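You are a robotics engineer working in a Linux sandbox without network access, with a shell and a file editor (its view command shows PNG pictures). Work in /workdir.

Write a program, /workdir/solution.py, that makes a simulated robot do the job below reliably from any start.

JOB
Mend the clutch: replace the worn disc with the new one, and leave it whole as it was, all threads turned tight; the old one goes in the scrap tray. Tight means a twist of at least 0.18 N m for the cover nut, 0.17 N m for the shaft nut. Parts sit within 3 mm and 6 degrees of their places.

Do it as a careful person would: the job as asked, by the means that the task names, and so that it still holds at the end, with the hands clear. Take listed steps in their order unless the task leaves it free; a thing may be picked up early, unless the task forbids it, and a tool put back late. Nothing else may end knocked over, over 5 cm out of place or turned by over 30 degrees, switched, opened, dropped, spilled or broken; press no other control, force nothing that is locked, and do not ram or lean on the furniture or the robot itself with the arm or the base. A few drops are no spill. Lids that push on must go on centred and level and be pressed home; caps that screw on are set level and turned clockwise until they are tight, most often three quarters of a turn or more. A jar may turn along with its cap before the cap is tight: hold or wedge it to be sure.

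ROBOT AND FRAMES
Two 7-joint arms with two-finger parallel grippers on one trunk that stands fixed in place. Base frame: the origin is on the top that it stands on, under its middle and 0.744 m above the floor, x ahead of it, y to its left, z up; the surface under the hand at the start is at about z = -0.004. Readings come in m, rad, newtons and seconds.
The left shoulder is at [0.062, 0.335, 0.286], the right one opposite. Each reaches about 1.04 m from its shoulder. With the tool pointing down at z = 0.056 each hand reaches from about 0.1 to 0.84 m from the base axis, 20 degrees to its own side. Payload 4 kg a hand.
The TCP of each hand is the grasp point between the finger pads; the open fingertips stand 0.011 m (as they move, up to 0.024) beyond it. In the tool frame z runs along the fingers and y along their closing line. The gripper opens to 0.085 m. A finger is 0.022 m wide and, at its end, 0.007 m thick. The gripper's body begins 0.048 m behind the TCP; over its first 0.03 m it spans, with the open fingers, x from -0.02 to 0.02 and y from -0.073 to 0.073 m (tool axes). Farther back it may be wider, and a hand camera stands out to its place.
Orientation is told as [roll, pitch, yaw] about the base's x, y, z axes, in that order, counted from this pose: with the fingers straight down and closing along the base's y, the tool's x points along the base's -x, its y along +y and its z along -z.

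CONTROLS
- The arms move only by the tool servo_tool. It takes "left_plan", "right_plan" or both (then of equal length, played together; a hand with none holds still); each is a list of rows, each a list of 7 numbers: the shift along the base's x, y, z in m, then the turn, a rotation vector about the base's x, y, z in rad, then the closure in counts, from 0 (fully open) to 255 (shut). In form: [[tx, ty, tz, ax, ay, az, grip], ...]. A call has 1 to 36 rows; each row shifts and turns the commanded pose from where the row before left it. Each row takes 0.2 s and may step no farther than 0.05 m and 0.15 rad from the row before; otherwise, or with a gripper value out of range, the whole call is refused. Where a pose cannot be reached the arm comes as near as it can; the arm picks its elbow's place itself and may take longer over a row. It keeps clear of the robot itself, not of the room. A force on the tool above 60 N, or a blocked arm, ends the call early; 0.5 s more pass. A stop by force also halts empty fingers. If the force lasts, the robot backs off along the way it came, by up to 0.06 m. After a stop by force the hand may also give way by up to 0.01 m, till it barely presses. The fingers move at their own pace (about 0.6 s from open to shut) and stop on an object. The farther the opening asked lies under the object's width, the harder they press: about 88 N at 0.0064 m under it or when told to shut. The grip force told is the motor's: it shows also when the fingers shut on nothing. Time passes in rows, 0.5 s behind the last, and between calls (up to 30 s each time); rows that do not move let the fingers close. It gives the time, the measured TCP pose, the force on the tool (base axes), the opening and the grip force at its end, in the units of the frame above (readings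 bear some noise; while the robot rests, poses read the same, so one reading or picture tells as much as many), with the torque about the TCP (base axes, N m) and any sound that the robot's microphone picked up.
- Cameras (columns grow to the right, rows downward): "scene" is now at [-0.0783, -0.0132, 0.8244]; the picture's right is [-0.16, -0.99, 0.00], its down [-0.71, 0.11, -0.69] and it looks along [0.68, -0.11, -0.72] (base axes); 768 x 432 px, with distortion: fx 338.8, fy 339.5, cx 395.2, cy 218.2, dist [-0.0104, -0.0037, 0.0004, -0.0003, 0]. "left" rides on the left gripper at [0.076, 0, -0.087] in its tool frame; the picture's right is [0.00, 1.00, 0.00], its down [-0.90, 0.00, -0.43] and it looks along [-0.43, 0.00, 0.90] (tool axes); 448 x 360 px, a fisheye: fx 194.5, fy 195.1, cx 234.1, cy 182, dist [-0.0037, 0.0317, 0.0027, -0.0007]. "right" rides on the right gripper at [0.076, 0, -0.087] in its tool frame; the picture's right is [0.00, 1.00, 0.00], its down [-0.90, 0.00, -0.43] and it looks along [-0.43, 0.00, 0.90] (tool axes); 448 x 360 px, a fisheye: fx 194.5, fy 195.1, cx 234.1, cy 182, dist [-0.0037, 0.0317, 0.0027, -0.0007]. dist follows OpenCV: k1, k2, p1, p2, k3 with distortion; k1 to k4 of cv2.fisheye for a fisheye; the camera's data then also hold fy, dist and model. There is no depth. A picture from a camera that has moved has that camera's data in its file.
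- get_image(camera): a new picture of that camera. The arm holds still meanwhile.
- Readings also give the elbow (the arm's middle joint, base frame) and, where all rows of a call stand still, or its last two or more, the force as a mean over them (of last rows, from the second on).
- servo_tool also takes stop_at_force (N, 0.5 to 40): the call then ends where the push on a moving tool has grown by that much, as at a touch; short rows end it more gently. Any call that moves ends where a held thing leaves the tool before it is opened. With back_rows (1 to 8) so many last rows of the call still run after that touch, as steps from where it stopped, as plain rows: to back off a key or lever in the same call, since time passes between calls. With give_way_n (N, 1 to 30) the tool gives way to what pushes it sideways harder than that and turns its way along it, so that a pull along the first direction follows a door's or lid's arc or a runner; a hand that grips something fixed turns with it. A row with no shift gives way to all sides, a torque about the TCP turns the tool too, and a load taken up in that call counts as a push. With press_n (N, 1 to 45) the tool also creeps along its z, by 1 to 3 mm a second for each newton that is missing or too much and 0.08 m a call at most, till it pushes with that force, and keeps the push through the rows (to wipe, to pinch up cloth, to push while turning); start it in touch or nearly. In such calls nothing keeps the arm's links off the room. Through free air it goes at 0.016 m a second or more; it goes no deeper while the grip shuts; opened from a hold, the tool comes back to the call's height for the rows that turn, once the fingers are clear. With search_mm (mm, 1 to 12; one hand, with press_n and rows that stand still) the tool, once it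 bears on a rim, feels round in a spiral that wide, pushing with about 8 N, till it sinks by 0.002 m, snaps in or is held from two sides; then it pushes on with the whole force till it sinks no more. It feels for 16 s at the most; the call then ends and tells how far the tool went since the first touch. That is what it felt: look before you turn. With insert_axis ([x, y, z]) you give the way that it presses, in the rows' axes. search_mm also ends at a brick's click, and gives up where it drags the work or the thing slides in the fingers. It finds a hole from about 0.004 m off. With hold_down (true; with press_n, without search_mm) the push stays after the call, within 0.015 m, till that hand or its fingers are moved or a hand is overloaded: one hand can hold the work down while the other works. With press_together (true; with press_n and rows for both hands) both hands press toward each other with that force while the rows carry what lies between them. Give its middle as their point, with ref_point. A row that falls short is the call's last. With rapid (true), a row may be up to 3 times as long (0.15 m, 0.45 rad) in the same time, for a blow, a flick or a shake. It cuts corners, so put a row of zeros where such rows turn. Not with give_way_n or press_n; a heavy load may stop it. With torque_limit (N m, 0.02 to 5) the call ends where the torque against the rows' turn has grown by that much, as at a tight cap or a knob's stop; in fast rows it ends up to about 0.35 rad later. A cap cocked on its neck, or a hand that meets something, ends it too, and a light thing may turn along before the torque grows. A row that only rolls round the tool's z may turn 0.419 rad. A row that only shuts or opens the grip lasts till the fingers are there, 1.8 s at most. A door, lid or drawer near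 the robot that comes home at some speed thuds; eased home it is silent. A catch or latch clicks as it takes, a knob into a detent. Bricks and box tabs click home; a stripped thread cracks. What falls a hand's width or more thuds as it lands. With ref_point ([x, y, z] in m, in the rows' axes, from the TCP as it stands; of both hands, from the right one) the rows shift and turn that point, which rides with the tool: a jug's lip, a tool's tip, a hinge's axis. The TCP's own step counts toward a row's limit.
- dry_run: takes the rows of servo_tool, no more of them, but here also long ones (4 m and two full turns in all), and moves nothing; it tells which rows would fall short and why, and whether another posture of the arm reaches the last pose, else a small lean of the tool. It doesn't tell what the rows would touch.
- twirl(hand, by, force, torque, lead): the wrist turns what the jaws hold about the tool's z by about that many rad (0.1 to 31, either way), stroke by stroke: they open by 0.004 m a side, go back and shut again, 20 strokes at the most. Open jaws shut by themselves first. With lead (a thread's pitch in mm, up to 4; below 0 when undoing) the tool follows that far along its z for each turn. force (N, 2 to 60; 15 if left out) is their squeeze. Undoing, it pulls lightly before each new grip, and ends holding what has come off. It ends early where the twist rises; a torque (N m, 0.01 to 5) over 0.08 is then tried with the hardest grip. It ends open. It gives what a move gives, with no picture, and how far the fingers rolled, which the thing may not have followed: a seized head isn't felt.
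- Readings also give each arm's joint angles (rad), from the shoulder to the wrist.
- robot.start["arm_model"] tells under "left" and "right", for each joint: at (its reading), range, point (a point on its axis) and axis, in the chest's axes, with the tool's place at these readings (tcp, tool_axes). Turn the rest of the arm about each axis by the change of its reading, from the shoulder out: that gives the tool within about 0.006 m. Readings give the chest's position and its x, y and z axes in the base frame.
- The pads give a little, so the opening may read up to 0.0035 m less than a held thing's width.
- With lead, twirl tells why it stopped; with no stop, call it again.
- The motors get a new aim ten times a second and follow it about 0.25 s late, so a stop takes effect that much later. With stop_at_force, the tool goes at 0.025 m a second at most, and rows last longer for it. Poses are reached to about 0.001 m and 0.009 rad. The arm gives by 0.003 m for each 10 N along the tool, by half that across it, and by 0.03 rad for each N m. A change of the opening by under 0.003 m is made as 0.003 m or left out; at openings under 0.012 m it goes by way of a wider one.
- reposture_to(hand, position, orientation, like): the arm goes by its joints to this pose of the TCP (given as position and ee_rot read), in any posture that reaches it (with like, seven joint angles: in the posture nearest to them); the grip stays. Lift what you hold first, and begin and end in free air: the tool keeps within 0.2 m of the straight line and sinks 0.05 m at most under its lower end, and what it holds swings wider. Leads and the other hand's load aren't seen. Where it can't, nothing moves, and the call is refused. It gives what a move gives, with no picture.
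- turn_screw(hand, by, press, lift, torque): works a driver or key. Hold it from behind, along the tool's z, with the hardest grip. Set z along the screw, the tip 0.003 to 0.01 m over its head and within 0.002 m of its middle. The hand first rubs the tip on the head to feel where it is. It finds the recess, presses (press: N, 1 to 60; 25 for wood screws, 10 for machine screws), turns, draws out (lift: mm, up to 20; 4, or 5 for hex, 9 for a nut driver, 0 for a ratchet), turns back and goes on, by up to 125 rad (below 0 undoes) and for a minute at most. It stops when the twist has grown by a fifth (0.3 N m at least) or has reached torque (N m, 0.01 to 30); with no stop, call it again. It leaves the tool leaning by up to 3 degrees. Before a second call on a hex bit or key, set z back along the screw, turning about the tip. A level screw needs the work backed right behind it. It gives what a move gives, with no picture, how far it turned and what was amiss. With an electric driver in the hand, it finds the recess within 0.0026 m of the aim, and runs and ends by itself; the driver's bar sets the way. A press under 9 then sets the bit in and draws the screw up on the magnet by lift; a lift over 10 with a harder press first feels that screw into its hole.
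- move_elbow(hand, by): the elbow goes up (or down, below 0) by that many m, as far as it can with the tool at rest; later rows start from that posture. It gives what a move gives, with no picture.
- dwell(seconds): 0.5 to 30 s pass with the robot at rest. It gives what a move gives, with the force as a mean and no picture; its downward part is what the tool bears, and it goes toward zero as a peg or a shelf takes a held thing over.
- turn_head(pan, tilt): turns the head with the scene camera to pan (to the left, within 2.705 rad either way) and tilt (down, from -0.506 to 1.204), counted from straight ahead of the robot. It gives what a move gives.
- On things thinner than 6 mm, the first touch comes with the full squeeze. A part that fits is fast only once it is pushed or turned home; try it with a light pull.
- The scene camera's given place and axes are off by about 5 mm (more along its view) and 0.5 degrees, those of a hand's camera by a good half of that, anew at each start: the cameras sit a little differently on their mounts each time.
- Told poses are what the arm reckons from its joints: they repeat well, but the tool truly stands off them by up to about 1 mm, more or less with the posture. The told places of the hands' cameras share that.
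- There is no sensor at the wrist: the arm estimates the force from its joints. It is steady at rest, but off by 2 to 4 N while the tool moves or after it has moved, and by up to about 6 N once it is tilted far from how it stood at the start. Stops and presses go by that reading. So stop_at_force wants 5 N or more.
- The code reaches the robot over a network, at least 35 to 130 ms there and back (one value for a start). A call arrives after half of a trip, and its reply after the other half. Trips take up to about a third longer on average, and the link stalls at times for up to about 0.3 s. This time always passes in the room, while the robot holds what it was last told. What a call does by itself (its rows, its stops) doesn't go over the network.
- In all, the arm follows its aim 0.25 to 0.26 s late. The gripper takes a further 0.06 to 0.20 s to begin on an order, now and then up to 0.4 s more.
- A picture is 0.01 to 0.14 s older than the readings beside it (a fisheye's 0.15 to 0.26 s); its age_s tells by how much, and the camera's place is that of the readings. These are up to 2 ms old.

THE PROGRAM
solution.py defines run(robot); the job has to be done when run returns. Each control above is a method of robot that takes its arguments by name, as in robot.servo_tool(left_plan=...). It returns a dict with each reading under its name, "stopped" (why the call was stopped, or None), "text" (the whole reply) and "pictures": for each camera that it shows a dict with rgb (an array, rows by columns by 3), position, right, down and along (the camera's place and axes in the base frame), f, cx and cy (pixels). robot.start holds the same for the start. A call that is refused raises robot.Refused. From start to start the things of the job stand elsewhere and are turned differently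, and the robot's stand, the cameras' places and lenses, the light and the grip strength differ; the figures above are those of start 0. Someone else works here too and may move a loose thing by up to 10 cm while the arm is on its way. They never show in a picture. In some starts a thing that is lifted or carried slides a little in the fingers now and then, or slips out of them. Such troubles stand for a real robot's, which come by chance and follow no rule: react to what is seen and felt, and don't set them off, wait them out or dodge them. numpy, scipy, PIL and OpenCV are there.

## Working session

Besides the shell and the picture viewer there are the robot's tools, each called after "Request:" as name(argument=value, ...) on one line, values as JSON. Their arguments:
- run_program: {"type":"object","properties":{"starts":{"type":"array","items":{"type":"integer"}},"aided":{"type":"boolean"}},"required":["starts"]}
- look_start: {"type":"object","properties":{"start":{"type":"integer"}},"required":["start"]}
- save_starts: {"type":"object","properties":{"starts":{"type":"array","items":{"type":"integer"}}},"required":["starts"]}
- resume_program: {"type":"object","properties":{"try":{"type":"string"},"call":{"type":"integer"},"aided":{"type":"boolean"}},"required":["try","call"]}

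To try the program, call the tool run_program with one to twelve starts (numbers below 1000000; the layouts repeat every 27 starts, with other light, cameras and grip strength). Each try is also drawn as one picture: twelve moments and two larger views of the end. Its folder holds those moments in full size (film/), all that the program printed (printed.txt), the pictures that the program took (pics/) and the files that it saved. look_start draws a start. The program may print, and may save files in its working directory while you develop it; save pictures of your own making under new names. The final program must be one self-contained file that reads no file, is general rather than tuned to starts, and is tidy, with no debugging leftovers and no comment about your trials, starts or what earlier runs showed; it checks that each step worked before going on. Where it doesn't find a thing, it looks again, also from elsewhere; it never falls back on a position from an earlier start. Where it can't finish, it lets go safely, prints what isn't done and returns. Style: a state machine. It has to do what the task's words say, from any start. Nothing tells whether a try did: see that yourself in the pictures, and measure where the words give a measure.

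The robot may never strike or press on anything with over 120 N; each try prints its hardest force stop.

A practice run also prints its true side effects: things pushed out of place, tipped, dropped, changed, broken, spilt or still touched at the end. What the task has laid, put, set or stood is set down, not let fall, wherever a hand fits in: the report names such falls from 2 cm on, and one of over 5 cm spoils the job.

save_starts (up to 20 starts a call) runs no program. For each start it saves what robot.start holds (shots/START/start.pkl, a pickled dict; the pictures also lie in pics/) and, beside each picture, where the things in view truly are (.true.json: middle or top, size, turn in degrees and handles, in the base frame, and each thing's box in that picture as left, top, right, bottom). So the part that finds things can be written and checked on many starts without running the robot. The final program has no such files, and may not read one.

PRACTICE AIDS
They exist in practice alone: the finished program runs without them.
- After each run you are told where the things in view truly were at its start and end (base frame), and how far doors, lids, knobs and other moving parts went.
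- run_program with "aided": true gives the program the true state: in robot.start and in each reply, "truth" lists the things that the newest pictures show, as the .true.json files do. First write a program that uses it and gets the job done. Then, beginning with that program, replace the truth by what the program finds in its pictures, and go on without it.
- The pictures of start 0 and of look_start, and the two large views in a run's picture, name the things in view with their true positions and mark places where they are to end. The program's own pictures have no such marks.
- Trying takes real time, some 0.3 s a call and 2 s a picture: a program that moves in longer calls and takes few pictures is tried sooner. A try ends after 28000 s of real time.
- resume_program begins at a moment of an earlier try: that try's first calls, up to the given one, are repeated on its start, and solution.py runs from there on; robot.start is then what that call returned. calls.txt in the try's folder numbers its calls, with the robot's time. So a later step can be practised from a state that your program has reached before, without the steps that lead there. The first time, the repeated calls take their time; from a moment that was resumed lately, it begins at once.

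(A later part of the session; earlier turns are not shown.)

```bash
cd /workdir && cat src/d_arm.py
```

```text
# ---------------------------------------------------------------------------------- the arms
# A pose is [x, y, z, heading, tilt, roll] of the TCP: the fingers lean by tilt toward heading,
# and with no roll the hand's camera is on that side. More roll is counter-clockwise from above.

DOWN = np.diag([-1.0, 1.0, -1.0])
HAND_BALLS = np.array([(0, 0, -0.31, 0.048), (0, 0, -0.26, 0.042), (0, 0, -0.21, 0.04),
                       (0, 0, -0.16, 0.042), (0, 0, -0.11, 0.04), (0.076, 0, -0.087, 0.026),
                       (0, 0.045, -0.06, 0.028), (0, -0.045, -0.06, 0.028),
                       (0, 0.025, 0.0, 0.022), (0, -0.025, 0.0, 0.022)])


def tool_axes(poses):
    angles = np.stack([np.pi + poses[..., 5], -poses[..., 4], poses[..., 3]], -1)
    turns = Rotation.from_euler("zyz", angles.reshape(-1, 3)).as_matrix()
    return (turns @ DOWN).reshape(poses.shape[:-1] + (3, 3))


def finger_line(poses):
    return unit(poses[..., 3]) * np.sin(poses[..., 4:5]) - UP * np.cos(poses[..., 4:5])


def changed(pose, rise=0.0, roll=0.0):
    return pose + np.array([0, 0, rise, 0, 0, roll])


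def rolled(pose, roll):
    return changed(pose, roll=roll - pose[5])


class Slipped(Trouble):
    """What the hand held has left it."""


class Missing(Trouble):
    """A part is not where it was thought to be."""


class Arm:
    """One arm: its geometry, and its moves with checks on how they went."""

    def __init__(self, robot, side):
        self.robot, self.side, self.shoulder = robot, side, SHOULDERS[side]
        self.reply = robot.start
        self.aim, self.aim_axes = self.tcp, self.axes       # what the robot was last told
        self.pose = self.facing(self.tcp)
        self.opening = FULL_OPEN
        self.load = None                                    # width of what the fingers hold
        self.camera_error = np.zeros(6)                     # shift and turn, in the tool's axes

    def reading(self, name):
        return np.array(self.reply[f"{self.side}_{name}"], float)

    @property
    def tcp(self):
        return self.reading("position")

    @property
    def axes(self):
        return Rotation.from_euler("xyz", self.reading("ee_rot")).as_matrix() @ DOWN

    def azimuth(self, points):
        line = np.asarray(points)[..., :3] - self.shoulder
        return np.arctan2(line[..., 1], line[..., 0])

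    def facing(self, tcp, tilt=0.0):
        return np.array([*tcp, self.azimuth(tcp), tilt, 0.0])

    def viewpoint(self, place):
        """A pose above all clutter from which the hand's camera sees a place."""
        distance = max(apart(place, self.shoulder) - 0.08, 0.3)
        tcp = self.shoulder * [1, 1, 0] + distance * unit(self.azimuth(place)) + 0.36 * UP
        return self.drawn_in(self.facing(tcp, np.clip(distance - 0.15, 0.0, 0.6)))

    # Geometry, with the elbow up.

    def balls(self, poses):
        """Balls that enclose arm and hand (centres, radii), and whether each pose can be reached."""
        axes = tool_axes(poses)
        wrist = poses[..., :3] - WRIST_TO_TCP * axes[..., 2]
        span = np.linalg.norm(wrist - self.shoulder, axis=-1, keepdims=True)
        along = (wrist - self.shoulder) / span
        across = UP - along * along[..., 2:]
        across /= np.linalg.norm(across, axis=-1, keepdims=True)
        foot = (UPPER_ARM ** 2 - FOREARM ** 2 + span ** 2) / (2 * span)
        elbow = self.shoulder + foot * along + np.sqrt(np.maximum(UPPER_ARM ** 2 - foot ** 2, 0)) * across
        straight = ((wrist - elbow) * axes[..., 2]).sum(-1) > FOREARM * np.cos(WRIST_BEND)
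        ahead = abs(self.azimuth(wrist)) < 1.9
        reached = (span[..., 0] > REACH[0]) & (span[..., 0] < REACH[1] + 1e-4) & straight & ahead
        links = [self.shoulder + t * (elbow - self.shoulder) for t in (0.55, 0.7, 0.85, 1.0)]
        links += [elbow + t * (wrist - elbow) for t in np.arange(1, 8) / 8]
        hand = poses[..., None, :3] + HAND_BALLS[:, :3] @ np.swapaxes(axes, -1, -2)
        radii = np.concatenate([[0.048] * 4, np.linspace(0.047, 0.04, 7), HAND_BALLS[:, 3]])
        return np.concatenate([np.stack(links, -2), hand], -2), radii, reached

    def to_polar(self, pose):
        """The pose with x and y replaced by the wrist's distance and azimuth from the shoulder."""
        wrist = pose[..., :3] - WRIST_TO_TCP * finger_line(pose)
        return np.concatenate([np.stack([apart(wrist, self.shoulder), self.azimuth(wrist)], -1), pose[..., 2:]], -1)

    def from_polar(self, polar):
        """The reverse of to_polar, with the hand drawn in where it would be out of reach."""
        hand = WRIST_TO_TCP * finger_line(polar)
        rise = polar[..., 2] - hand[..., 2] - self.shoulder[2]
        outward, down = (hand * unit(polar[..., 1])).sum(-1), -hand[..., 2]
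        bend = np.arccos(np.maximum(np.cos(WRIST_BEND - 0.02) * WRIST_TO_TCP / np.hypot(outward, down), -1))
        slope = np.minimum(bend + np.arctan2(outward, down), np.pi) - np.pi / 2     # the forearm's steepest
        bent = FOREARM * np.cos(slope) + np.sqrt(np.maximum(UPPER_ARM ** 2 - (rise - FOREARM * np.sin(slope)) ** 2, 0))
        stretched = np.sqrt(np.maximum(REACH[1] ** 2 - rise ** 2, 0))
        radius = np.min([polar[..., 0], stretched, np.where(rise > REACH[1] * np.sin(slope), bent, np.inf)], axis=0)
        tcp = self.shoulder + radius[..., None] * unit(polar[..., 1]) + hand
        return np.concatenate([tcp[..., :2], polar[..., 2:]], -1)

    def drawn_in(self, pose):
        return self.from_polar(self.to_polar(pose))

    def legs(self, goal, height):
        """The way to goal by rising to height, swinging across and sinking: up to three runs of poses."""
        start, end = self.to_polar(self.pose), self.to_polar(goal)
        corners = [start, changed(start, height - start[2]), changed(end, height - end[2]), end]
        legs = []
        for a, b in zip(corners, corners[1:]):
            for count in range(2, 200):
                leg = self.from_polar(np.linspace(a, b, count + 1))
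                shift, turn = self.steps(leg[:, :3], tool_axes(leg))
                if (np.linalg.norm(shift, axis=1).max() < 0.04 and np.linalg.norm(turn, axis=1).max() < 0.13
                        and abs(a - b)[3:].max() < 0.2 * count):
                    break
            if abs(a - b).max() > 1e-4:
                legs.append(leg[1:])
        return legs

    @staticmethod
    def steps(places, axes):
        turns = axes[1:] @ np.swapaxes(axes[:-1], 1, 2)
        return np.diff(places, axis=0), Rotation.from_matrix(turns).as_rotvec()

    # Moves.

    def send(self, shifts, turns, way=None, **options):
        """Plays rows, which lead through the poses of way. Returns whether they were cut short."""
        closure = float(np.clip(255 * (1 - self.opening / FULL_OPEN), 0, 255))
        for first in range(0, len(shifts), 36):
            rows = np.hstack([shifts, turns])[first:first + 36]
            plan = [[*map(float, row), closure] for row in rows]
            self.reply = self.robot.servo_tool(**{f"{self.side}_plan": plan}, **options)
            self.aim = self.aim + rows[:, :3].sum(0)
            for row in rows:
                self.aim_axes = Rotation.from_rotvec(row[3:]).as_matrix() @ self.aim_axes
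            leaning = "leant on" in self.reply["text"] and rows[:, 2].sum() < 0
            short = bool(self.reply["stopped"]) or leaning or not self.arrives()
            if self.load and not self.holds(self.load):
                self.load = None
                self.take_stock(way)
                raise Slipped("it slipped out of the fingers")
            if short and "stop_at_force" in options:
                self.aim[2] = self.pose[2] = self.tcp[2]
            elif short or "press_n" in options:
                self.take_stock(way)
            if short:
                return True
        return False

    def arrives(self):
        """Whether the tool gets to its aim. A stretched arm is given time to stop swinging."""
        if np.linalg.norm(self.aim - self.tcp) > 0.008:
            self.reply = self.robot.dwell(seconds=1.5)
        return np.linalg.norm(self.aim - self.tcp) <= 0.008

    def take_stock(self, way=None):
        """After a stop the robot's aim is where the tool has got to, on its way."""
        self.aim, self.aim_axes = self.tcp, self.axes
        if way is not None:
            misfit = np.linalg.norm(way[:, :3] - self.tcp, axis=1) + abs(tool_axes(way) - self.axes).max((1, 2))
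            self.pose = way[misfit.argmin()]
        turn = tool_axes(self.pose).T @ self.axes
        self.pose = changed(np.append(self.tcp, self.pose[3:]), roll=np.arctan2(-turn[1, 0], turn[0, 0]))

    def follow(self, poses):
        """Goes through poses in free air. The robot's aim drifts, so our note of it is drawn toward the tool."""
        steps = self.steps(np.vstack([self.aim, poses[:, :3]]), np.vstack([[self.aim_axes], tool_axes(poses)]))
        if self.send(*steps, np.vstack([self.pose, poses])):
            raise Trouble(f"the {self.side} arm could not go on")
        self.pose = poses[-1].copy()
        shift, turn = self.steps(np.array([self.aim, self.tcp]), np.array([self.aim_axes, self.axes]))
        self.aim = self.aim + shift[0] * [0.25, 0.25, 0.5]
        self.aim_axes = Rotation.from_rotvec(0.25 * turn[0]).as_matrix() @ self.aim_axes

    def line(self, pose, step=0.035):
        count = max(np.linalg.norm(pose[:3] - self.pose[:3]) / step, abs(pose - self.pose)[3:].sum() / 0.12)
        self.follow(np.linspace(self.pose, pose, int(count) + 2)[1:])

    def nudge(self, rise):
        """Pulls or pushes lightly, as the arm gives."""
        self.pose = changed(self.pose, rise)
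        self.send([rise * UP], np.zeros((1, 3)))

    def creep(self, height, force=7.0):
        """Goes gently straight up or down to height. Returns whether it met something."""
        rise = height - self.pose[2]
        count = min(int(abs(rise) / 0.005) + 1, 36)
        self.pose = changed(self.pose, rise)
        return self.send(np.tile(UP * rise / count, (count, 1)), np.zeros((count, 3)), stop_at_force=force)

    def feel_for_hole(self):
        self.wait(rows=2, press_n=8, search_mm=4, insert_axis=[0, 0, -1])

    def roll(self, angle, rise=0.0, step=0.2):
        """Rolls an upright hand about its own axis, slowly enough for the wrist to do it alone."""
        count = int(abs(angle) / step) + 1
        axis = np.tile(-self.aim_axes[:, 2] / count, (count, 1))
        self.pose = changed(self.pose, rise, angle)
        if self.send(axis * rise, axis * angle):
            raise Trouble(f"the {self.side} hand could not turn")

    def wait(self, rows=1, **options):
        return self.send(np.zeros((rows, 3)), np.zeros((rows, 3)), **options)

    def open(self, opening):
        self.load, self.opening = None, min(opening, FULL_OPEN)
        self.wait()

    def grip(self, width, squeeze):
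        """Shuts on a thing of that width. The more squeeze, the harder."""
        self.opening = width - squeeze
        for _ in range(2):
            self.wait()
            if self.holds(width):
                return
        raise Missing("the fingers did not find it")

    def close_on(self, least):
        """Shuts on a thing that is at least so wide, and returns its width."""
        self.opening = least - LIGHT
        self.wait(rows=4)
        if self.reading("finger_force") < 5:
            raise Missing("the fingers did not find it")
        return float(self.reading("opening"))

    def holds(self, width):
        return self.reading("finger_force") > 5 and -0.0042 < self.reading("opening") - width < 0.004

    def raise_elbow(self):
        """Puts the elbow back on top if it has drifted aside."""
        if np.linalg.norm(self.balls(self.pose)[0][3] - self.reading("elbow")) > 0.045:
            self.reply = self.robot.move_elbow(hand=self.side, by=0.2)

    @property
    def twisted(self):
        """Whether the upper arm has turned round, which leaves the shoulder little play."""
        return abs(self.reading("joint angles")[2]) > 1.3

    def rise(self):
        """Straight up above all clutter, from wherever the arm starts."""
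        rise = max(SAFE_HEIGHT - self.tcp[2], 0.0)
        count = int(rise / 0.04) + 2
        self.send(np.tile(UP * rise / count, (count, 1)), np.zeros((count, 3)))

    def unfold(self, pose):
        """Goes through free air into the elbow-up posture at pose."""
        x, y, z = pose[:3] - WRIST_TO_TCP * finger_line(pose) - self.shoulder
        span = np.linalg.norm([x, y, z])
        elbow = np.arccos((span ** 2 - UPPER_ARM ** 2 - FOREARM ** 2) / (2 * UPPER_ARM * FOREARM))
        lift = np.arccos(z / span) - np.arctan2(FOREARM * np.sin(elbow), UPPER_ARM + FOREARM * np.cos(elbow))
        swing = np.arctan2(y, x) * (1 if self.side == "right" else -1)
        joints = [swing, lift, 0, elbow, 0, np.pi - pose[4] - lift - elbow, 0]
        self.reply = self.robot.reposture_to(
            hand=self.side, position=pose[:3].tolist(), like=[float(q) for q in joints],
            orientation=Rotation.from_matrix(tool_axes(pose) @ DOWN).as_euler("xyz").tolist())
        self.take_stock(pose[None])

    def look(self):
        """A picture from the hand's camera, placed with what is known of the camera's error."""
        self.wait()
        view = View(self.robot.get_image(camera=self.side)["pictures"][self.side])
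        view.mount(self.axes, self.camera_error)
        view.hide_fingers(self.tcp, self.reading("opening"))
        return view
```

```bash
cd /workdir && cat src/c_room.py src/e_parts.py
```

```text
# ---------------------------------------------------------------------------------- the bench

class Room:
    """What stands on the bench: all space through which no camera has seen the bench's green."""

    CELL = 0.01

    def __init__(self, views, known):
        """Known are the things (place, radius) that are kept track of by themselves."""
        self.floor = level_grid([0.5, 0.0, 0.0], 0.65, 0.95, self.CELL)
        heights = np.arange(0.0, CLUTTER_TOP + 0.001, self.CELL)
        solid = np.ones((len(heights),) + self.floor.shape[:2], bool)
        tape = self.find_tape(views)
        for view in views:
            margin = cv2.distanceTransform(view.bare_bench(tape), cv2.DIST_L2, 3)
            for layer, height in zip(solid, heights):
                points = self.floor + height * UP
                distance = np.linalg.norm(points - view.origin, axis=-1)
                layer &= (view.sample(margin, points) - 1) * distance / view.lens["f"] < 0.002 + 0.006 * distance

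        green = ndimage.binary_opening(~solid[0], iterations=2)
        bench = np.zeros(green.shape, np.uint8)
        cv2.fillConvexPoly(bench, cv2.convexHull(cv2.findNonZero(green.astype(np.uint8))), 1)
        bench = ndimage.binary_erosion(bench, iterations=2)
        clutter = np.all([apart(self.floor, place) > radius for place, radius in known], axis=0)
        footed = ndimage.binary_dilation(solid[:5].all(0) & bench & clutter, iterations=2)
        self.top = (solid * heights[:, None, None]).max(0) * (footed & clutter)
        layers = np.arange(0.0, CLUTTER_TOP + 0.15, self.CELL)[:, None, None]
        self.distance = ndimage.distance_transform_edt((layers > self.top) | (self.top == 0)) * self.CELL
        self.bare = ndimage.distance_transform_edt(~(solid[0] & clutter) & bench) * self.CELL

    def find_tape(self, views):
        """The points of the lines that are taped on the bench: amber, long, and green on both sides."""
        amber, green = (sum(view.sample(view.masks[colour], self.floor) for view in views)
                        for colour in ("amber", "surely bench"))
        narrow = ndimage.binary_closing(green > 0.5, np.ones((5, 5))) & (amber > 1.2 + 1.5 * green)
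        strips, _ = ndimage.label(narrow, np.ones((3, 3)))
        long = [max(side.stop - side.start for side in box) > 24 for box in ndimage.find_objects(strips)]
        return self.floor[np.array([False, *long])[strips]]

    def cells(self, points):
        return np.moveaxis((points - self.floor[0, 0]) / self.CELL, -1, 0)

    def gap(self, points):
        """The distance from each point to the nearest thing in the map."""
        x, y, z = self.cells(points)
        return ndimage.map_coordinates(self.distance, [z, x, y], order=1, mode="nearest")

    def clearance(self, arm, poses, columns=(), load=None):
        """The least gap between the arm at each pose and the map, the robot's body or the columns.

        It is -1 where a pose is out of reach. The load is given by its radius and its depth under the TCP.
        """
        centres, radii, reached = arm.balls(poses)
        if load:
            rim = np.vstack([share * load[0] * unit(np.arange(10) * np.pi / 5) for share in (0.4, 1)])
            centres = np.concatenate([centres, poses[..., None, :3] + rim - load[1] * UP], -2)
            radii = np.concatenate([radii, np.zeros(len(rim))])
        body = (column_gap(centres, BODY) - radii).min(-1)
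        things = (np.minimum(self.gap(centres), column_gap(centres, columns)) - radii).min(-1)
        return np.where(reached & (body > 0), np.minimum(body, things), -1.0)

    def as_far_as_free(self, arm, start, end):
        """The pose between start and end up to which the arm keeps clear of things."""
        poses = arm.drawn_in(np.linspace(start, end, 15)[3:])
        return poses[np.cumprod(self.clearance(arm, poses[1:]) > 0).sum()]

    def free_radius(self, points):
        """How far the bench is bare around each point."""
        return ndimage.map_coordinates(self.bare, self.cells(points[None])[:2], order=1)[0]


# ---------------------------------------------------------------------------------- the parts

@dataclass(eq=False)
class Part:
    """A round part. Heights count from its foot, and a place is the middle of its foot."""

    name: str
    colour: str
    seat: float                 # height of its foot above the bench when it is fitted
    height: float
    width: float                # of its top, where the fingers take it
    bore: float                 # radius
    floor: float                # the fingers stay above this height
    skirt: float = 0.0          # radius of its lower part, if that is not as wide as its top
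    ears: float = 0.0           # how far ears stand out from its axis
    slack: float = 0.006        # it is in place when it has sunk to within this of its seat
    tilt: float = 0.0           # of the tool, to take it off or to fit it
    pitch: float = 0.0
    state: str = "fitted"       # or askew (on the clutch, but not right), started, held, loose, lost, found, scrapped
    troubled: bool = False      # whether a step with it has failed, so that it may lie any way
    tipped: bool = False        # whether it lies on its side
    home: np.ndarray = None
    place: np.ndarray = None
    spot: np.ndarray = None     # room on the bench that is kept for it

    def scaled(self, size):
        lengths = ("seat", "height", "width", "bore", "floor", "skirt", "ears", "slack")
        return replace(self, **{name: size * getattr(self, name) for name in lengths})

    @property
    def radius(self):
        return max(self.width / 2, self.skirt)

    @property
    def extent(self):
        return max(self.radius, self.ears)

    @property
    def small(self):
        return bool(self.radius < 0.02)

    @property
    def flared(self):
        return bool(self.skirt > self.width / 2)

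    @property
    def on_its_head(self):
        return self.flared and self.pitch > 0

    def note_turned_over(self):
        self.width, self.skirt = 2 * self.skirt, self.width / 2

    @property
    def circles(self):
        """The round edges that show from above, as (radius, height)."""
        return [(self.width / 2, self.height), (self.bore, self.height)] + [(self.skirt, SKIRT)] * self.flared

    @property
    def face(self):
        """A ring that it covers, seen from any side: inner radius, outer radius and height."""
        if self.tipped:
            return 0.0, 0.3 * self.height, self.radius
        inner, height = (self.skirt / 2, SKIRT) if self.flared else (self.bore - 0.001, 0.7 * self.height)
        return inner, 0.9 * self.radius, height

    @property
    def rings(self):
        """The pattern that it makes on the bench, on the bench's tape or in the tray."""
        face, around = self.face, (self.radius + 0.007, self.radius + 0.016, self.face[2])
        rings = [(self.colour, 0.5, *face)]
        for ground in {"bench", "red"} - {self.colour}:
            rings += [(ground, -1.0, *face), (ground, 0.7, *around)]
        if self.colour == "amber" and not self.tipped:
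            rings.append(("yellow", -0.6, 0.0, 0.5 * self.bore, self.height))
        return rings

    @property
    def attitudes(self):
        """The part as it may lie: on a face or, if it is small, on its side."""
        return [replace(self, tipped=False)] + [replace(self, tipped=True)] * self.small

    def grasp(self, places, headings, tilt):
        """The poses in which the fingers hold it at places."""
        poses = np.zeros(np.shape(headings) + (6,))
        poses[..., 3], poses[..., 4] = headings, tilt
        beyond = np.sign(tilt) * max(0.003, 0.0064 * abs(tilt))
        floor = self.radius - 0.01 if self.tipped else self.floor
        tips = places + UP * (floor + FINGER_WIDTH / 2 * abs(np.sin(tilt))) + beyond * unit(headings)
        poses[..., :3] = tips - finger_tip(self.width) * finger_line(poses)
        return poses


SKIRT = 0.006                   # thickness of the discs' flanges and of the cover's edge
COVER_NUT = Part("cover nut", "black", 0.0545, 0.021, 0.026, 0.003, 0.0115, skirt=0.0074, slack=0.0085, pitch=0.001)
NEW_DISC = Part("new disc", "amber", 0.036, 0.022, 0.032, 0.008, 0.008, skirt=0.047, tilt=LEAN, state="loose")
STACK = [Part("shaft nut", "red", 0.128, 0.016, 0.032, 0.0043, 0.004, slack=0.0108, pitch=0.00125),
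         Part("pulley", "black", 0.110, 0.018, 0.058, 0.008, 0.004, tilt=0.3),
         Part("spacer", "amber", 0.098, 0.012, 0.028, 0.008, 0.002, tilt=0.3),
         COVER_NUT, COVER_NUT,
         Part("cover", "grey", 0.048, 0.050, 0.0436, 0.008, 0.040, skirt=0.062, ears=0.091, slack=0.003),
         Part("spring", "blue", 0.058, 0.018, 0.026, 0.0102, 0.002, tilt=LEAN),
         replace(NEW_DISC, name="worn disc", colour="grey", state="fitted")]
```

```bash
cd /workdir && sed -n 1,430p src/f_job.py
```

```text
# ---------------------------------------------------------------------------------- the job

# Where the left hand stops to survey the bench, and where it stops next if something has not been seen.
TOUR = [(0.42, 0.42), (0.70, 0.45), (0.72, 0.12), (0.48, 0.10), (0.27, 0.13)]
SECOND_TOUR = [(0.22, 0.62), (0.55, 0.68), (0.85, 0.30), (0.85, 0.0), (0.60, 0.25), (0.30, 0.33)]
# Where a lost thing is looked for, counted from where it last was.
SEARCH = [(0, -0.07), (0, 0.07), (-0.12, 0), (0.12, 0), (0, -0.25), (0, 0.25), (-0.3, 0.15), (-0.3, -0.15)]
# The headings, counted from the line from the shoulder, and the tilts that are tried for a grasp.
SWINGS = np.radians([0, 15, -15, 30, -30, 50, -50, 75, -75, 100, -100, 125, -125])
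TILTS = [-0.5, -0.35, 0.0, 0.2, 0.3, 0.38, LEAN, 0.54, 0.61, 0.68, 0.75, 0.85]

MEETING = np.array([0.45, 0.0, 0.46])       # where one hand gives a part to the other
TIPPING = 1.2                               # a part on its side falls on its face when tilted this far
HOVER = 0.055                               # height over a grasp from which the hand takes a last look
RELAY, TOO_COSTLY = 0.012, 0.4              # planning costs; a pose that only just keeps clear costs 0.03
PATIENCE = 12                               # failures with one part that are borne


class Job:
    """The state machine: each state is a method that returns the next one."""

    def __init__(self, robot):
        self.robot = robot
        self.room = None
        self.arms = [Arm(robot, side) for side in SHOULDERS]
        self.grasps = [(arm, tilt) for arm in self.arms for tilt in TILTS]
        self.green = {}                     # the bench's tone in each camera
        self.views = []
        self.worker = self.arm = None       # the arm that works at the clutch; the one now in use
        self.axis, self.size = None, 1.0    # the clutch's place on the bench, and its size
        self.tray = None
        self.new_disc = NEW_DISC.scaled(0.96)
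        self.parts, self.agenda = [], []    # the agenda lists (part, the state it is to get into)
        self.part = self.grasp = None       # the part at hand; (arm, tilt) with which it is held
        self.offset = self.marked = None    # where its foot is, and appeared at first, in the tool's axes
        self.forget_failures()

    def forget_failures(self):
        self.failures = 0                   # with the part at hand, as are the following
        self.blocked = []                   # poses in which a step failed
        self.mistaken = []                  # places where it turned out not to be
        self.early = []                     # by how much it touched down too high
        self.retakes = 0

    def run(self):
        state = self.survey
        while state:
            try:
                state = state()
            except (Trouble, self.robot.Refused) as trouble:
                state = self.after(state, trouble)

    def after(self, state, trouble):
        """The state that follows a step that did not work."""
        print(f"{state.__name__}{' ' + self.part.name if self.part else ''}: {trouble}")
        self.failures += 1
        if self.part:
            self.note_trouble(self.part, trouble)
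        if state == self.give_up:
            return None
        return self.recover if self.failures <= PATIENCE else self.give_up

    def note_trouble(self, part, trouble):
        """Notes what a failure tells about the part at hand."""
        part.troubled = True
        if isinstance(trouble, Slipped) and apart(self.arm.tcp, part.home) < 0.025:
            part.state, part.place = "askew", part.home + 5 * part.pitch * UP
        elif isinstance(trouble, Slipped):
            part.state, part.place = "lost", self.on_bench(self.arm.tcp)
        elif isinstance(trouble, Missing) and part.state not in ("fitted", "held"):
            part.state, part.place = "lost", self.on_bench(part.place)
            self.mistaken.append(part.place)
        else:
            self.blocked.append(self.arm.pose.copy())

    # ---- States: looking at the work.

    def survey(self):
        """Looks over the bench, maps it, and finds the clutch, the new disc and the tray."""
        for arm in self.arms:
            arm.open(FULL_OPEN)
            arm.rise()
            arm.unfold(self.rest_pose(arm))
        views = {"scene": []}
        for tilt in (0.75, 1.15):
            self.robot.turn_head(pan=0.0, tilt=tilt)
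            views["scene"].append(View(self.robot.get_image(camera="scene")["pictures"]["scene"]))
        for tour in (TOUR, SECOND_TOUR):
            for arm in self.arms:
                views.setdefault(arm.side, []).extend(self.tour(arm, tour))
            for camera, taken in views.items():
                self.green[camera] = bench_tone(taken)
                for view in taken:
                    view.name_colours(self.green[camera])
            self.views = sum(views.values(), [])
            found = [match_rings(self.views, rings, level_grid([0.5, 0, 0], 0.6, 0.85, 0.005))
                     for rings in (CLUTCH_RINGS, self.new_disc.rings, TRAY_RINGS)]
            if min(score for _, score in found) > 0.75:
                break
        else:
            raise Trouble("the clutch, the new disc and the tray are not all to be seen")
        self.axis, self.new_disc.place, tray = (place for place, _ in found)
        self.room = Room(self.views, [(self.axis, 0.11), (self.new_disc.place, 0.065), (tray, 0.11)])
        above = min(self.views, key=lambda view: apart(view.origin, tray) + (view.lens["model"] != "fisheye"))
        self.tray = fit_tray(above, tray, np.arange(0.116, 0.17, 0.004)) or Tray(tray)
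        self.worker = min(self.arms, key=lambda arm: apart(arm.shoulder, self.axis))
        return self.measure

    def measure(self):
        """Finds the three nuts from close by, the camera's error with them, and the heights by touch."""
        arm = self.use(self.worker)
        arm.open(FULL_OPEN)
        above = arm.facing(self.axis + 0.205 * UP)
        aside = np.append(0.07 * unit(above[3] + np.pi / 2), np.zeros(3))
        ends = (above + aside, above - aside, changed(above, roll=2.1), changed(above, roll=-2.1))
        leaning = arm.drawn_in(self.best_pose(STACK[-1], (arm, LEAN), self.axis + 0.17 * UP)[0])
        views = []
        for pose in [leaning] + [self.room.as_far_as_free(arm, above, end) for end in ends]:
            self.travel(arm, pose)
            views.append(self.look(arm))
        guess = match_rings(views[:1], CLUTCH_RINGS[:2], level_grid(self.axis, 0.06, 0.06, 0.001))[0] + 0.136 * UP
        tops = adjust(views, [guess], [SHAFT_NUT_FACE], 0.014)[0]
        tops = [tops[0], *find_studs(views, tops[0])]
        for reach in (0.005, 0.002):
            tops, error, misfit = adjust(views, tops, [SHAFT_NUT_FACE] + [COVER_NUT_FACE] * 2, reach)
        self.size = apart(tops[1], tops[2]) / (2 * STUD_RADIUS)
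        if misfit > 0.5 or abs(self.size - 1) > 0.15 or apart(tops[1:].mean(0), tops[0]) > 0.003:
            raise Trouble("what is seen there does not fit the clutch")
        arm.camera_error = error
        self.axis = tops[0] - NUT_TOP * self.size * UP
        self.lay_out(tops[1:])
        other = self.other(arm)
        if self.work_cost(other) < self.work_cost(arm) - 0.5:
            self.worker = other
            return self.measure

        nut = self.parts[0]
        arm.open(nut.width + 0.012)
        self.travel(arm, self.over_clutch(nut.grasp(nut.home, above[3], 0.0), nut))
        bench = self.feel_height(nut.home[2]) - PULLEY_TOP * self.size
        if abs(bench - self.axis[2]) > 0.007:
            raise Trouble("the pulley is not felt where it is seen")
        self.axis[2] = self.tray.middle[2] = self.new_disc.place[2] = bench
        self.lay_out(tops[1:])
        for part in sorted(self.parts[:-2], key=lambda part: (part.tilt, -part.extent)):
            part.spot = self.parking_spot(part, (arm, part.tilt))
        worn, *rest = self.parts[-2::-1]
        at_once = self.route(worn, self.only((arm, LEAN)), "scrapped")[0] < GOOD_CLEARANCE
        self.agenda = [(part, "loose") for part in rest[::-1]] + [(worn, "scrapped" if at_once else "loose")]
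        self.agenda += [(part, "fitted") for part in [self.new_disc] + rest] + [(worn, "scrapped")]
        return self.choose

    def lay_out(self, studs):
        """Makes the list of parts, at the measured size and places."""
        self.new_disc = replace(NEW_DISC.scaled(self.size), place=self.new_disc.place)
        self.parts = [part.scaled(self.size) for part in STACK] + [self.new_disc]
        for part in self.parts:
            part.home = self.axis + part.seat * UP
        for nut, stud in zip(self.cover_nuts, studs):
            nut.home[:2] = stud[:2]
        for part in self.parts[:-1]:
            part.place = part.home.copy()

    def work_cost(self, arm):
        return sum(self.best_pose(part, (arm, part.tilt), part.home)[1] for part in self.parts)

    # ---- States: the work itself.

    def choose(self):
        """Takes the next thing on the agenda."""
        while self.agenda[0][0].state == self.agenda[0][1]:
            if len(self.agenda) == 1:
                return self.finish
            self.agenda.pop(0)
            self.forget_failures()
        self.part = self.agenda[0][0]
        return {"fitted": self.take_off, "askew": self.take_off, "loose": self.pick_up, "found": self.pick_up,
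                "held": self.deliver, "lost": self.search, "started": self.tighten}[self.part.state]

    def take_off(self):
        """Takes a part off the clutch and lifts it clear."""
        part, arm = self.part, self.use(self.worker)
        was_askew = part.state == "askew"
        pose = self.reach_in(part, self.pose_at_clutch(part, part.place))
        if part.pitch:
            pose = self.centre_on(part, pose)
            if not was_askew:
                self.note_axis(part)
            self.unscrew(part, pose)
        else:
            arm.grip(part.width, FIRM)
        self.take_hold(part, arm, part.tilt)
        if arm.creep(self.clear_height(part, arm.pose), force=25):
            raise Trouble("it sticks")
        if part.pitch:
            arm.roll(pose[5] - arm.pose[5])
        return self.retake if was_askew and self.agenda[0][1] == "fitted" else self.choose

    def pick_up(self):
        """Looks at a loose part, takes it and lifts it."""
        part = self.part
        arm, tilt = grasp = self.grasp_for(part)
        self.use(arm).open(FULL_OPEN)
        self.travel(arm, arm.drawn_in(changed(self.best_pose(part, grasp, part.place)[0], HOVER)))
        view = self.look(arm)
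        self.inspect(part, view)
        pose = self.best_pose(part, grasp, part.place, as_now=True)[0]
        if part.ears:
            pose[5] = self.roll_along(find_ears(view, part.place, part), pose)
        arm.open(part.width + (0.009 if self.blocked and not part.tipped else 0.016))
        arm.line(changed(pose, (part.width if part.tipped else part.height - part.floor) + 0.012))
        pose = self.lower_to(pose)
        self.grasp = grasp
        if part.tipped:
            return self.stand_up
        if tilt == 0 and self.room_around(part, part.place) > part.radius + 0.022:
            self.centre_on(part, pose)
        else:
            arm.grip(part.width, FIRM)
        self.take_hold(part, arm, tilt)
        arm.line(changed(arm.pose, 0.02), step=0.015)
        return self.turn_over if part.on_its_head else self.deliver

    def stand_up(self):
        """Takes a part that lies on its side by its rim, to set it down with the hand tilted another way."""
        part, (arm, tilt) = self.part, self.grasp
        width = arm.close_on(part.height)
        if width < part.width - 0.004 and tilt == 0:
            arm.open(part.width + 0.016)
            arm.roll(-np.pi / 2)
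            width = arm.close_on(part.height)
        arm.load, part.state = width, "held"
        self.offset = arm.axes.T @ (part.place + part.radius * UP - arm.tcp)
        self.grasp = (arm, 0.0 if tilt else TIPPING)
        arm.line(changed(arm.pose, 0.02), step=0.015)
        return self.retake

    def turn_over(self):
        """Hands a nut that is held by its sleeve to the other arm, which takes its head and stands it up."""
        nut, (giver, tilt) = self.part, self.grasp
        taker, way = self.other(giver), -np.sign(giver.shoulder[1]) * np.pi / 2
        across = np.append(unit(way), np.zeros(3))
        self.travel(giver, giver.facing(MEETING - 0.2 * across[:3], tilt))
        self.fly(giver, np.array([*MEETING, way - np.sign(way) * tilt, np.pi / 2, -way]))
        depth = nut.height - nut.floor - 0.001 - finger_tip(2 * nut.skirt)
        pose = np.array([*(giver.tcp + giver.axes @ self.offset), -way, np.pi / 2, 0.0]) - depth * across
        taker.open(2 * nut.skirt + 0.016)
        self.fly(taker, pose + 0.12 * across)
        taker.line(pose, step=0.01)
        try:
            taker.grip(2 * nut.skirt, FIRM)
            giver.open(nut.width + 0.014)
            nut.note_turned_over()
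            self.grasp, self.offset, taker.load = (taker, 0.0), nut.grasp(np.zeros(3), 0.0, 0.0)[:3], nut.width
        finally:
            self.arm = self.grasp[0]
            idle = self.other(self.arm)
            idle.open(0.045)
            idle.line(idle.pose + (0.12 if idle is taker else -0.12) * across, step=0.02)
            self.rest(idle)
        return self.retake

    def deliver(self):
        """Decides where the held part goes: to its goal, or first onto the bench."""
        part, wanted = self.agenda[0]
        if wanted != "loose":
            part.spot = self.route(part, self.only(self.grasp), wanted)[2]
        elif part.spot is None or self.failures:
            part.spot = self.parking_spot(part, self.grasp)
        return self.park if part.spot is not None else self.scrap if wanted == "scrapped" else self.fit

    def park(self):
        """Stands the held part on its spot on the bench. One that lay on its side is then looked at again."""
        part = self.part
        pose = self.best_pose(part, self.grasp, part.spot)[0]
        self.travel(self.arm, self.arm.drawn_in(changed(pose, HOVER)))
        self.set_down(pose, 0.012 if part.tipped else 0.006)
        if part.tipped:
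            part.state, part.tipped = "found", self.grasp[1] != TIPPING
        return self.choose

    def scrap(self):
        """Lays the worn disc in the middle of the tray, and sees that it is there."""
        part, arm = self.part, self.arm
        expected = self.tray
        self.travel(arm, arm.drawn_in(changed(self.best_pose(part, self.grasp, expected.middle)[0], HOVER)))
        self.tray = (fit_tray(self.look(arm), expected.middle, [expected.side])
                     or replace(expected, middle=self.look_for(tray_likeness, expected.middle)))
        if apart(self.tray.middle, expected.middle) > 0.015:
            return self.deliver
        self.set_down(self.best_pose(part, self.grasp, self.tray.middle, as_now=True)[0], 0.012)
        arm.open(FULL_OPEN)
        arm.line(arm.drawn_in(changed(arm.pose, 0.05)))
        if not lies_in_tray(self.look(arm), part):
            raise Trouble("it does not lie in the tray")
        part.state = "scrapped"
        return self.choose

    def fit(self):
        """Lowers the held part onto its shaft or stud."""
        part, arm = self.part, self.arm
        pose = self.pose_at_clutch(part, part.home)
        self.travel(arm, self.over_clutch(pose, part))
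        view = self.look(arm)
        if np.linalg.norm(self.seen_in_hand(view) - self.marked) > max(0.0025, 0.4 * part.bore) and self.retakes < 2:
            print(f"the {part.name} has slid in the fingers: taking it anew")
            self.retakes += 1
            return self.retake
        if part.ears:
            turn = self.stud_angle - find_ear_holes(view, arm.tcp + arm.axes @ self.offset, self.stud_angle, self.size)
            pose[5] += turn
        pose[:3] = part.home - tool_axes(pose) @ self.offset
        entry = changed(pose, self.clear_height(part, pose) - pose[2] - 0.006)
        arm.line(entry)
        self.sink_into_place(part, pose)
        if part.pitch:
            self.find_thread(part, pose)
            part.state, part.place = "started", part.home.copy()
            return self.tighten
        arm.open(part.width + 0.012)
        part.state, part.place = "fitted", part.home.copy()
        self.withdraw()
        return self.choose

    def retake(self):
        """Puts the held part down again, to get a new hold on it."""
        self.part.spot = self.parking_spot(self.part, self.grasp)
        return self.park

    def tighten(self):
        """Runs a nut down, turns it on with ever more squeeze until it is tight, and feels that it is down."""
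        nut, arm = self.part, self.use(self.worker)
        pose = self.pose_at_clutch(nut, nut.home + 0.0015 * UP)
        if apart(arm.pose, pose) > 0.005 or arm.pose[2] > pose[2] + 0.015:
            self.reach_in(nut, pose)
        low, high = self.roll_range(pose)
        twists = [0.0]
        while min(twists[-2:]) < 0.25 and (len(twists) - 1) * (high - low) < THREAD:
            twists.append(self.stroke(nut, rolled(pose, high), high - low, LIGHT))
        for squeeze in (LIGHT, FIRM, HARD, HARD, HARD):
            twist = np.mean([self.stroke(nut, changed(pose, roll=0.4), 0.8, squeeze) for _ in range(5)])
            if twist > (TIGHT if squeeze == HARD else WELL_TIGHT):
                break
        arm.line(changed(pose, nut.height - nut.floor + 0.012))
        arm.open(nut.width / 2)
        proud = self.feel_height(nut.home[2] + nut.height) - nut.home[2] - nut.height
        nut.place = nut.home + max(proud, 0.0) * UP
        self.withdraw()
        if proud > 0.003:
            nut.state = "askew"
            raise Trouble("it does not run down")
        if twist < TIGHT:
            raise Trouble("it does not get tight")
        nut.state = "fitted"
        return self.choose

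    def search(self):
        """Looks for a part that has slipped away or is not where it was."""
        part = self.part
        part.state, part.place = "found", self.look_for(partial(self.likeness, part), part.place)
        return self.choose

    def recover(self):
        """Gets the hand out of the way after a step that did not work."""
        if not self.agenda:
            return self.measure if self.worker else self.survey
        if not self.arm.load and self.arm.opening < self.part.width:
            self.arm.open(max(self.arm.reading("opening"), self.part.width) + 0.012)
        self.withdraw()
        return self.retake if self.arm.load else self.choose

    def finish(self):
        for arm in self.arms:
            self.rest(arm)
        print("The new disc is in, the nuts are tight and the worn disc lies in the scrap tray.")

    def give_up(self):
        """Lets go safely, and tells what is left undone."""
        left = [f"the {part.name} is not {state}" for part, state in dict(self.agenda).items() if part.state != state]
        print("Not done:", "; ".join(left) or ("the arms are not at rest" if self.agenda else "nothing was changed"))
        if self.part:
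            if self.arm.load:
                self.arm.creep(self.axis[2])
            self.arm.open(self.arm.reading("opening") + 0.012)
            self.withdraw()
        if self.arm:
            self.rest(self.arm)

    # ---- Steps at the clutch.

    @property
    def cover_nuts(self):
        return [part for part in self.parts if part.name == COVER_NUT.name]

    @property
    def stud_angle(self):
        x, y, _ = self.cover_nuts[1].home - self.cover_nuts[0].home
        return np.arctan2(y, x)

    @staticmethod
    def roll_along(angle, pose):
        """The roll at which the fingers close along a level direction."""
        return (angle - pose[3] - 0.3) % np.pi - np.pi / 2 + 0.3

    def note_axis(self, nut):
        """Where a nut is felt to sit, there is its stud, or the shaft with all that goes on it."""
        on_shaft = [part for part in self.parts if part not in self.cover_nuts]
        for part in on_shaft if nut in on_shaft else [nut]:
            part.home[:2] = nut.place[:2]
            if part.state == "fitted":
                part.place[:2] = nut.place[:2]

    def pose_at_clutch(self, part, place):
        pose = self.best_pose(part, (self.worker, part.tilt), place)[0]
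        if part.ears:
            pose[5] = self.roll_along(self.stud_angle, pose)
        return pose

    def clear_height(self, part, pose):
        """The TCP's height at which the held part is just clear of what it goes on."""
        top = part.seat + 0.012 if part in self.cover_nuts else SHAFT_TOP * self.size
        return self.axis[2] + top + 0.01 + part.grasp(np.zeros(3), pose[3], pose[4])[2]

    def over_clutch(self, pose, part):
        """The pose above pose in which hand and part can move across the clutch."""
        height = self.axis[2] + NUT_TOP * self.size + 0.012 + part.grasp(np.zeros(3), pose[3], pose[4])[2]
        return self.worker.drawn_in(changed(pose, height - pose[2]))

    def reach_in(self, part, pose):
```

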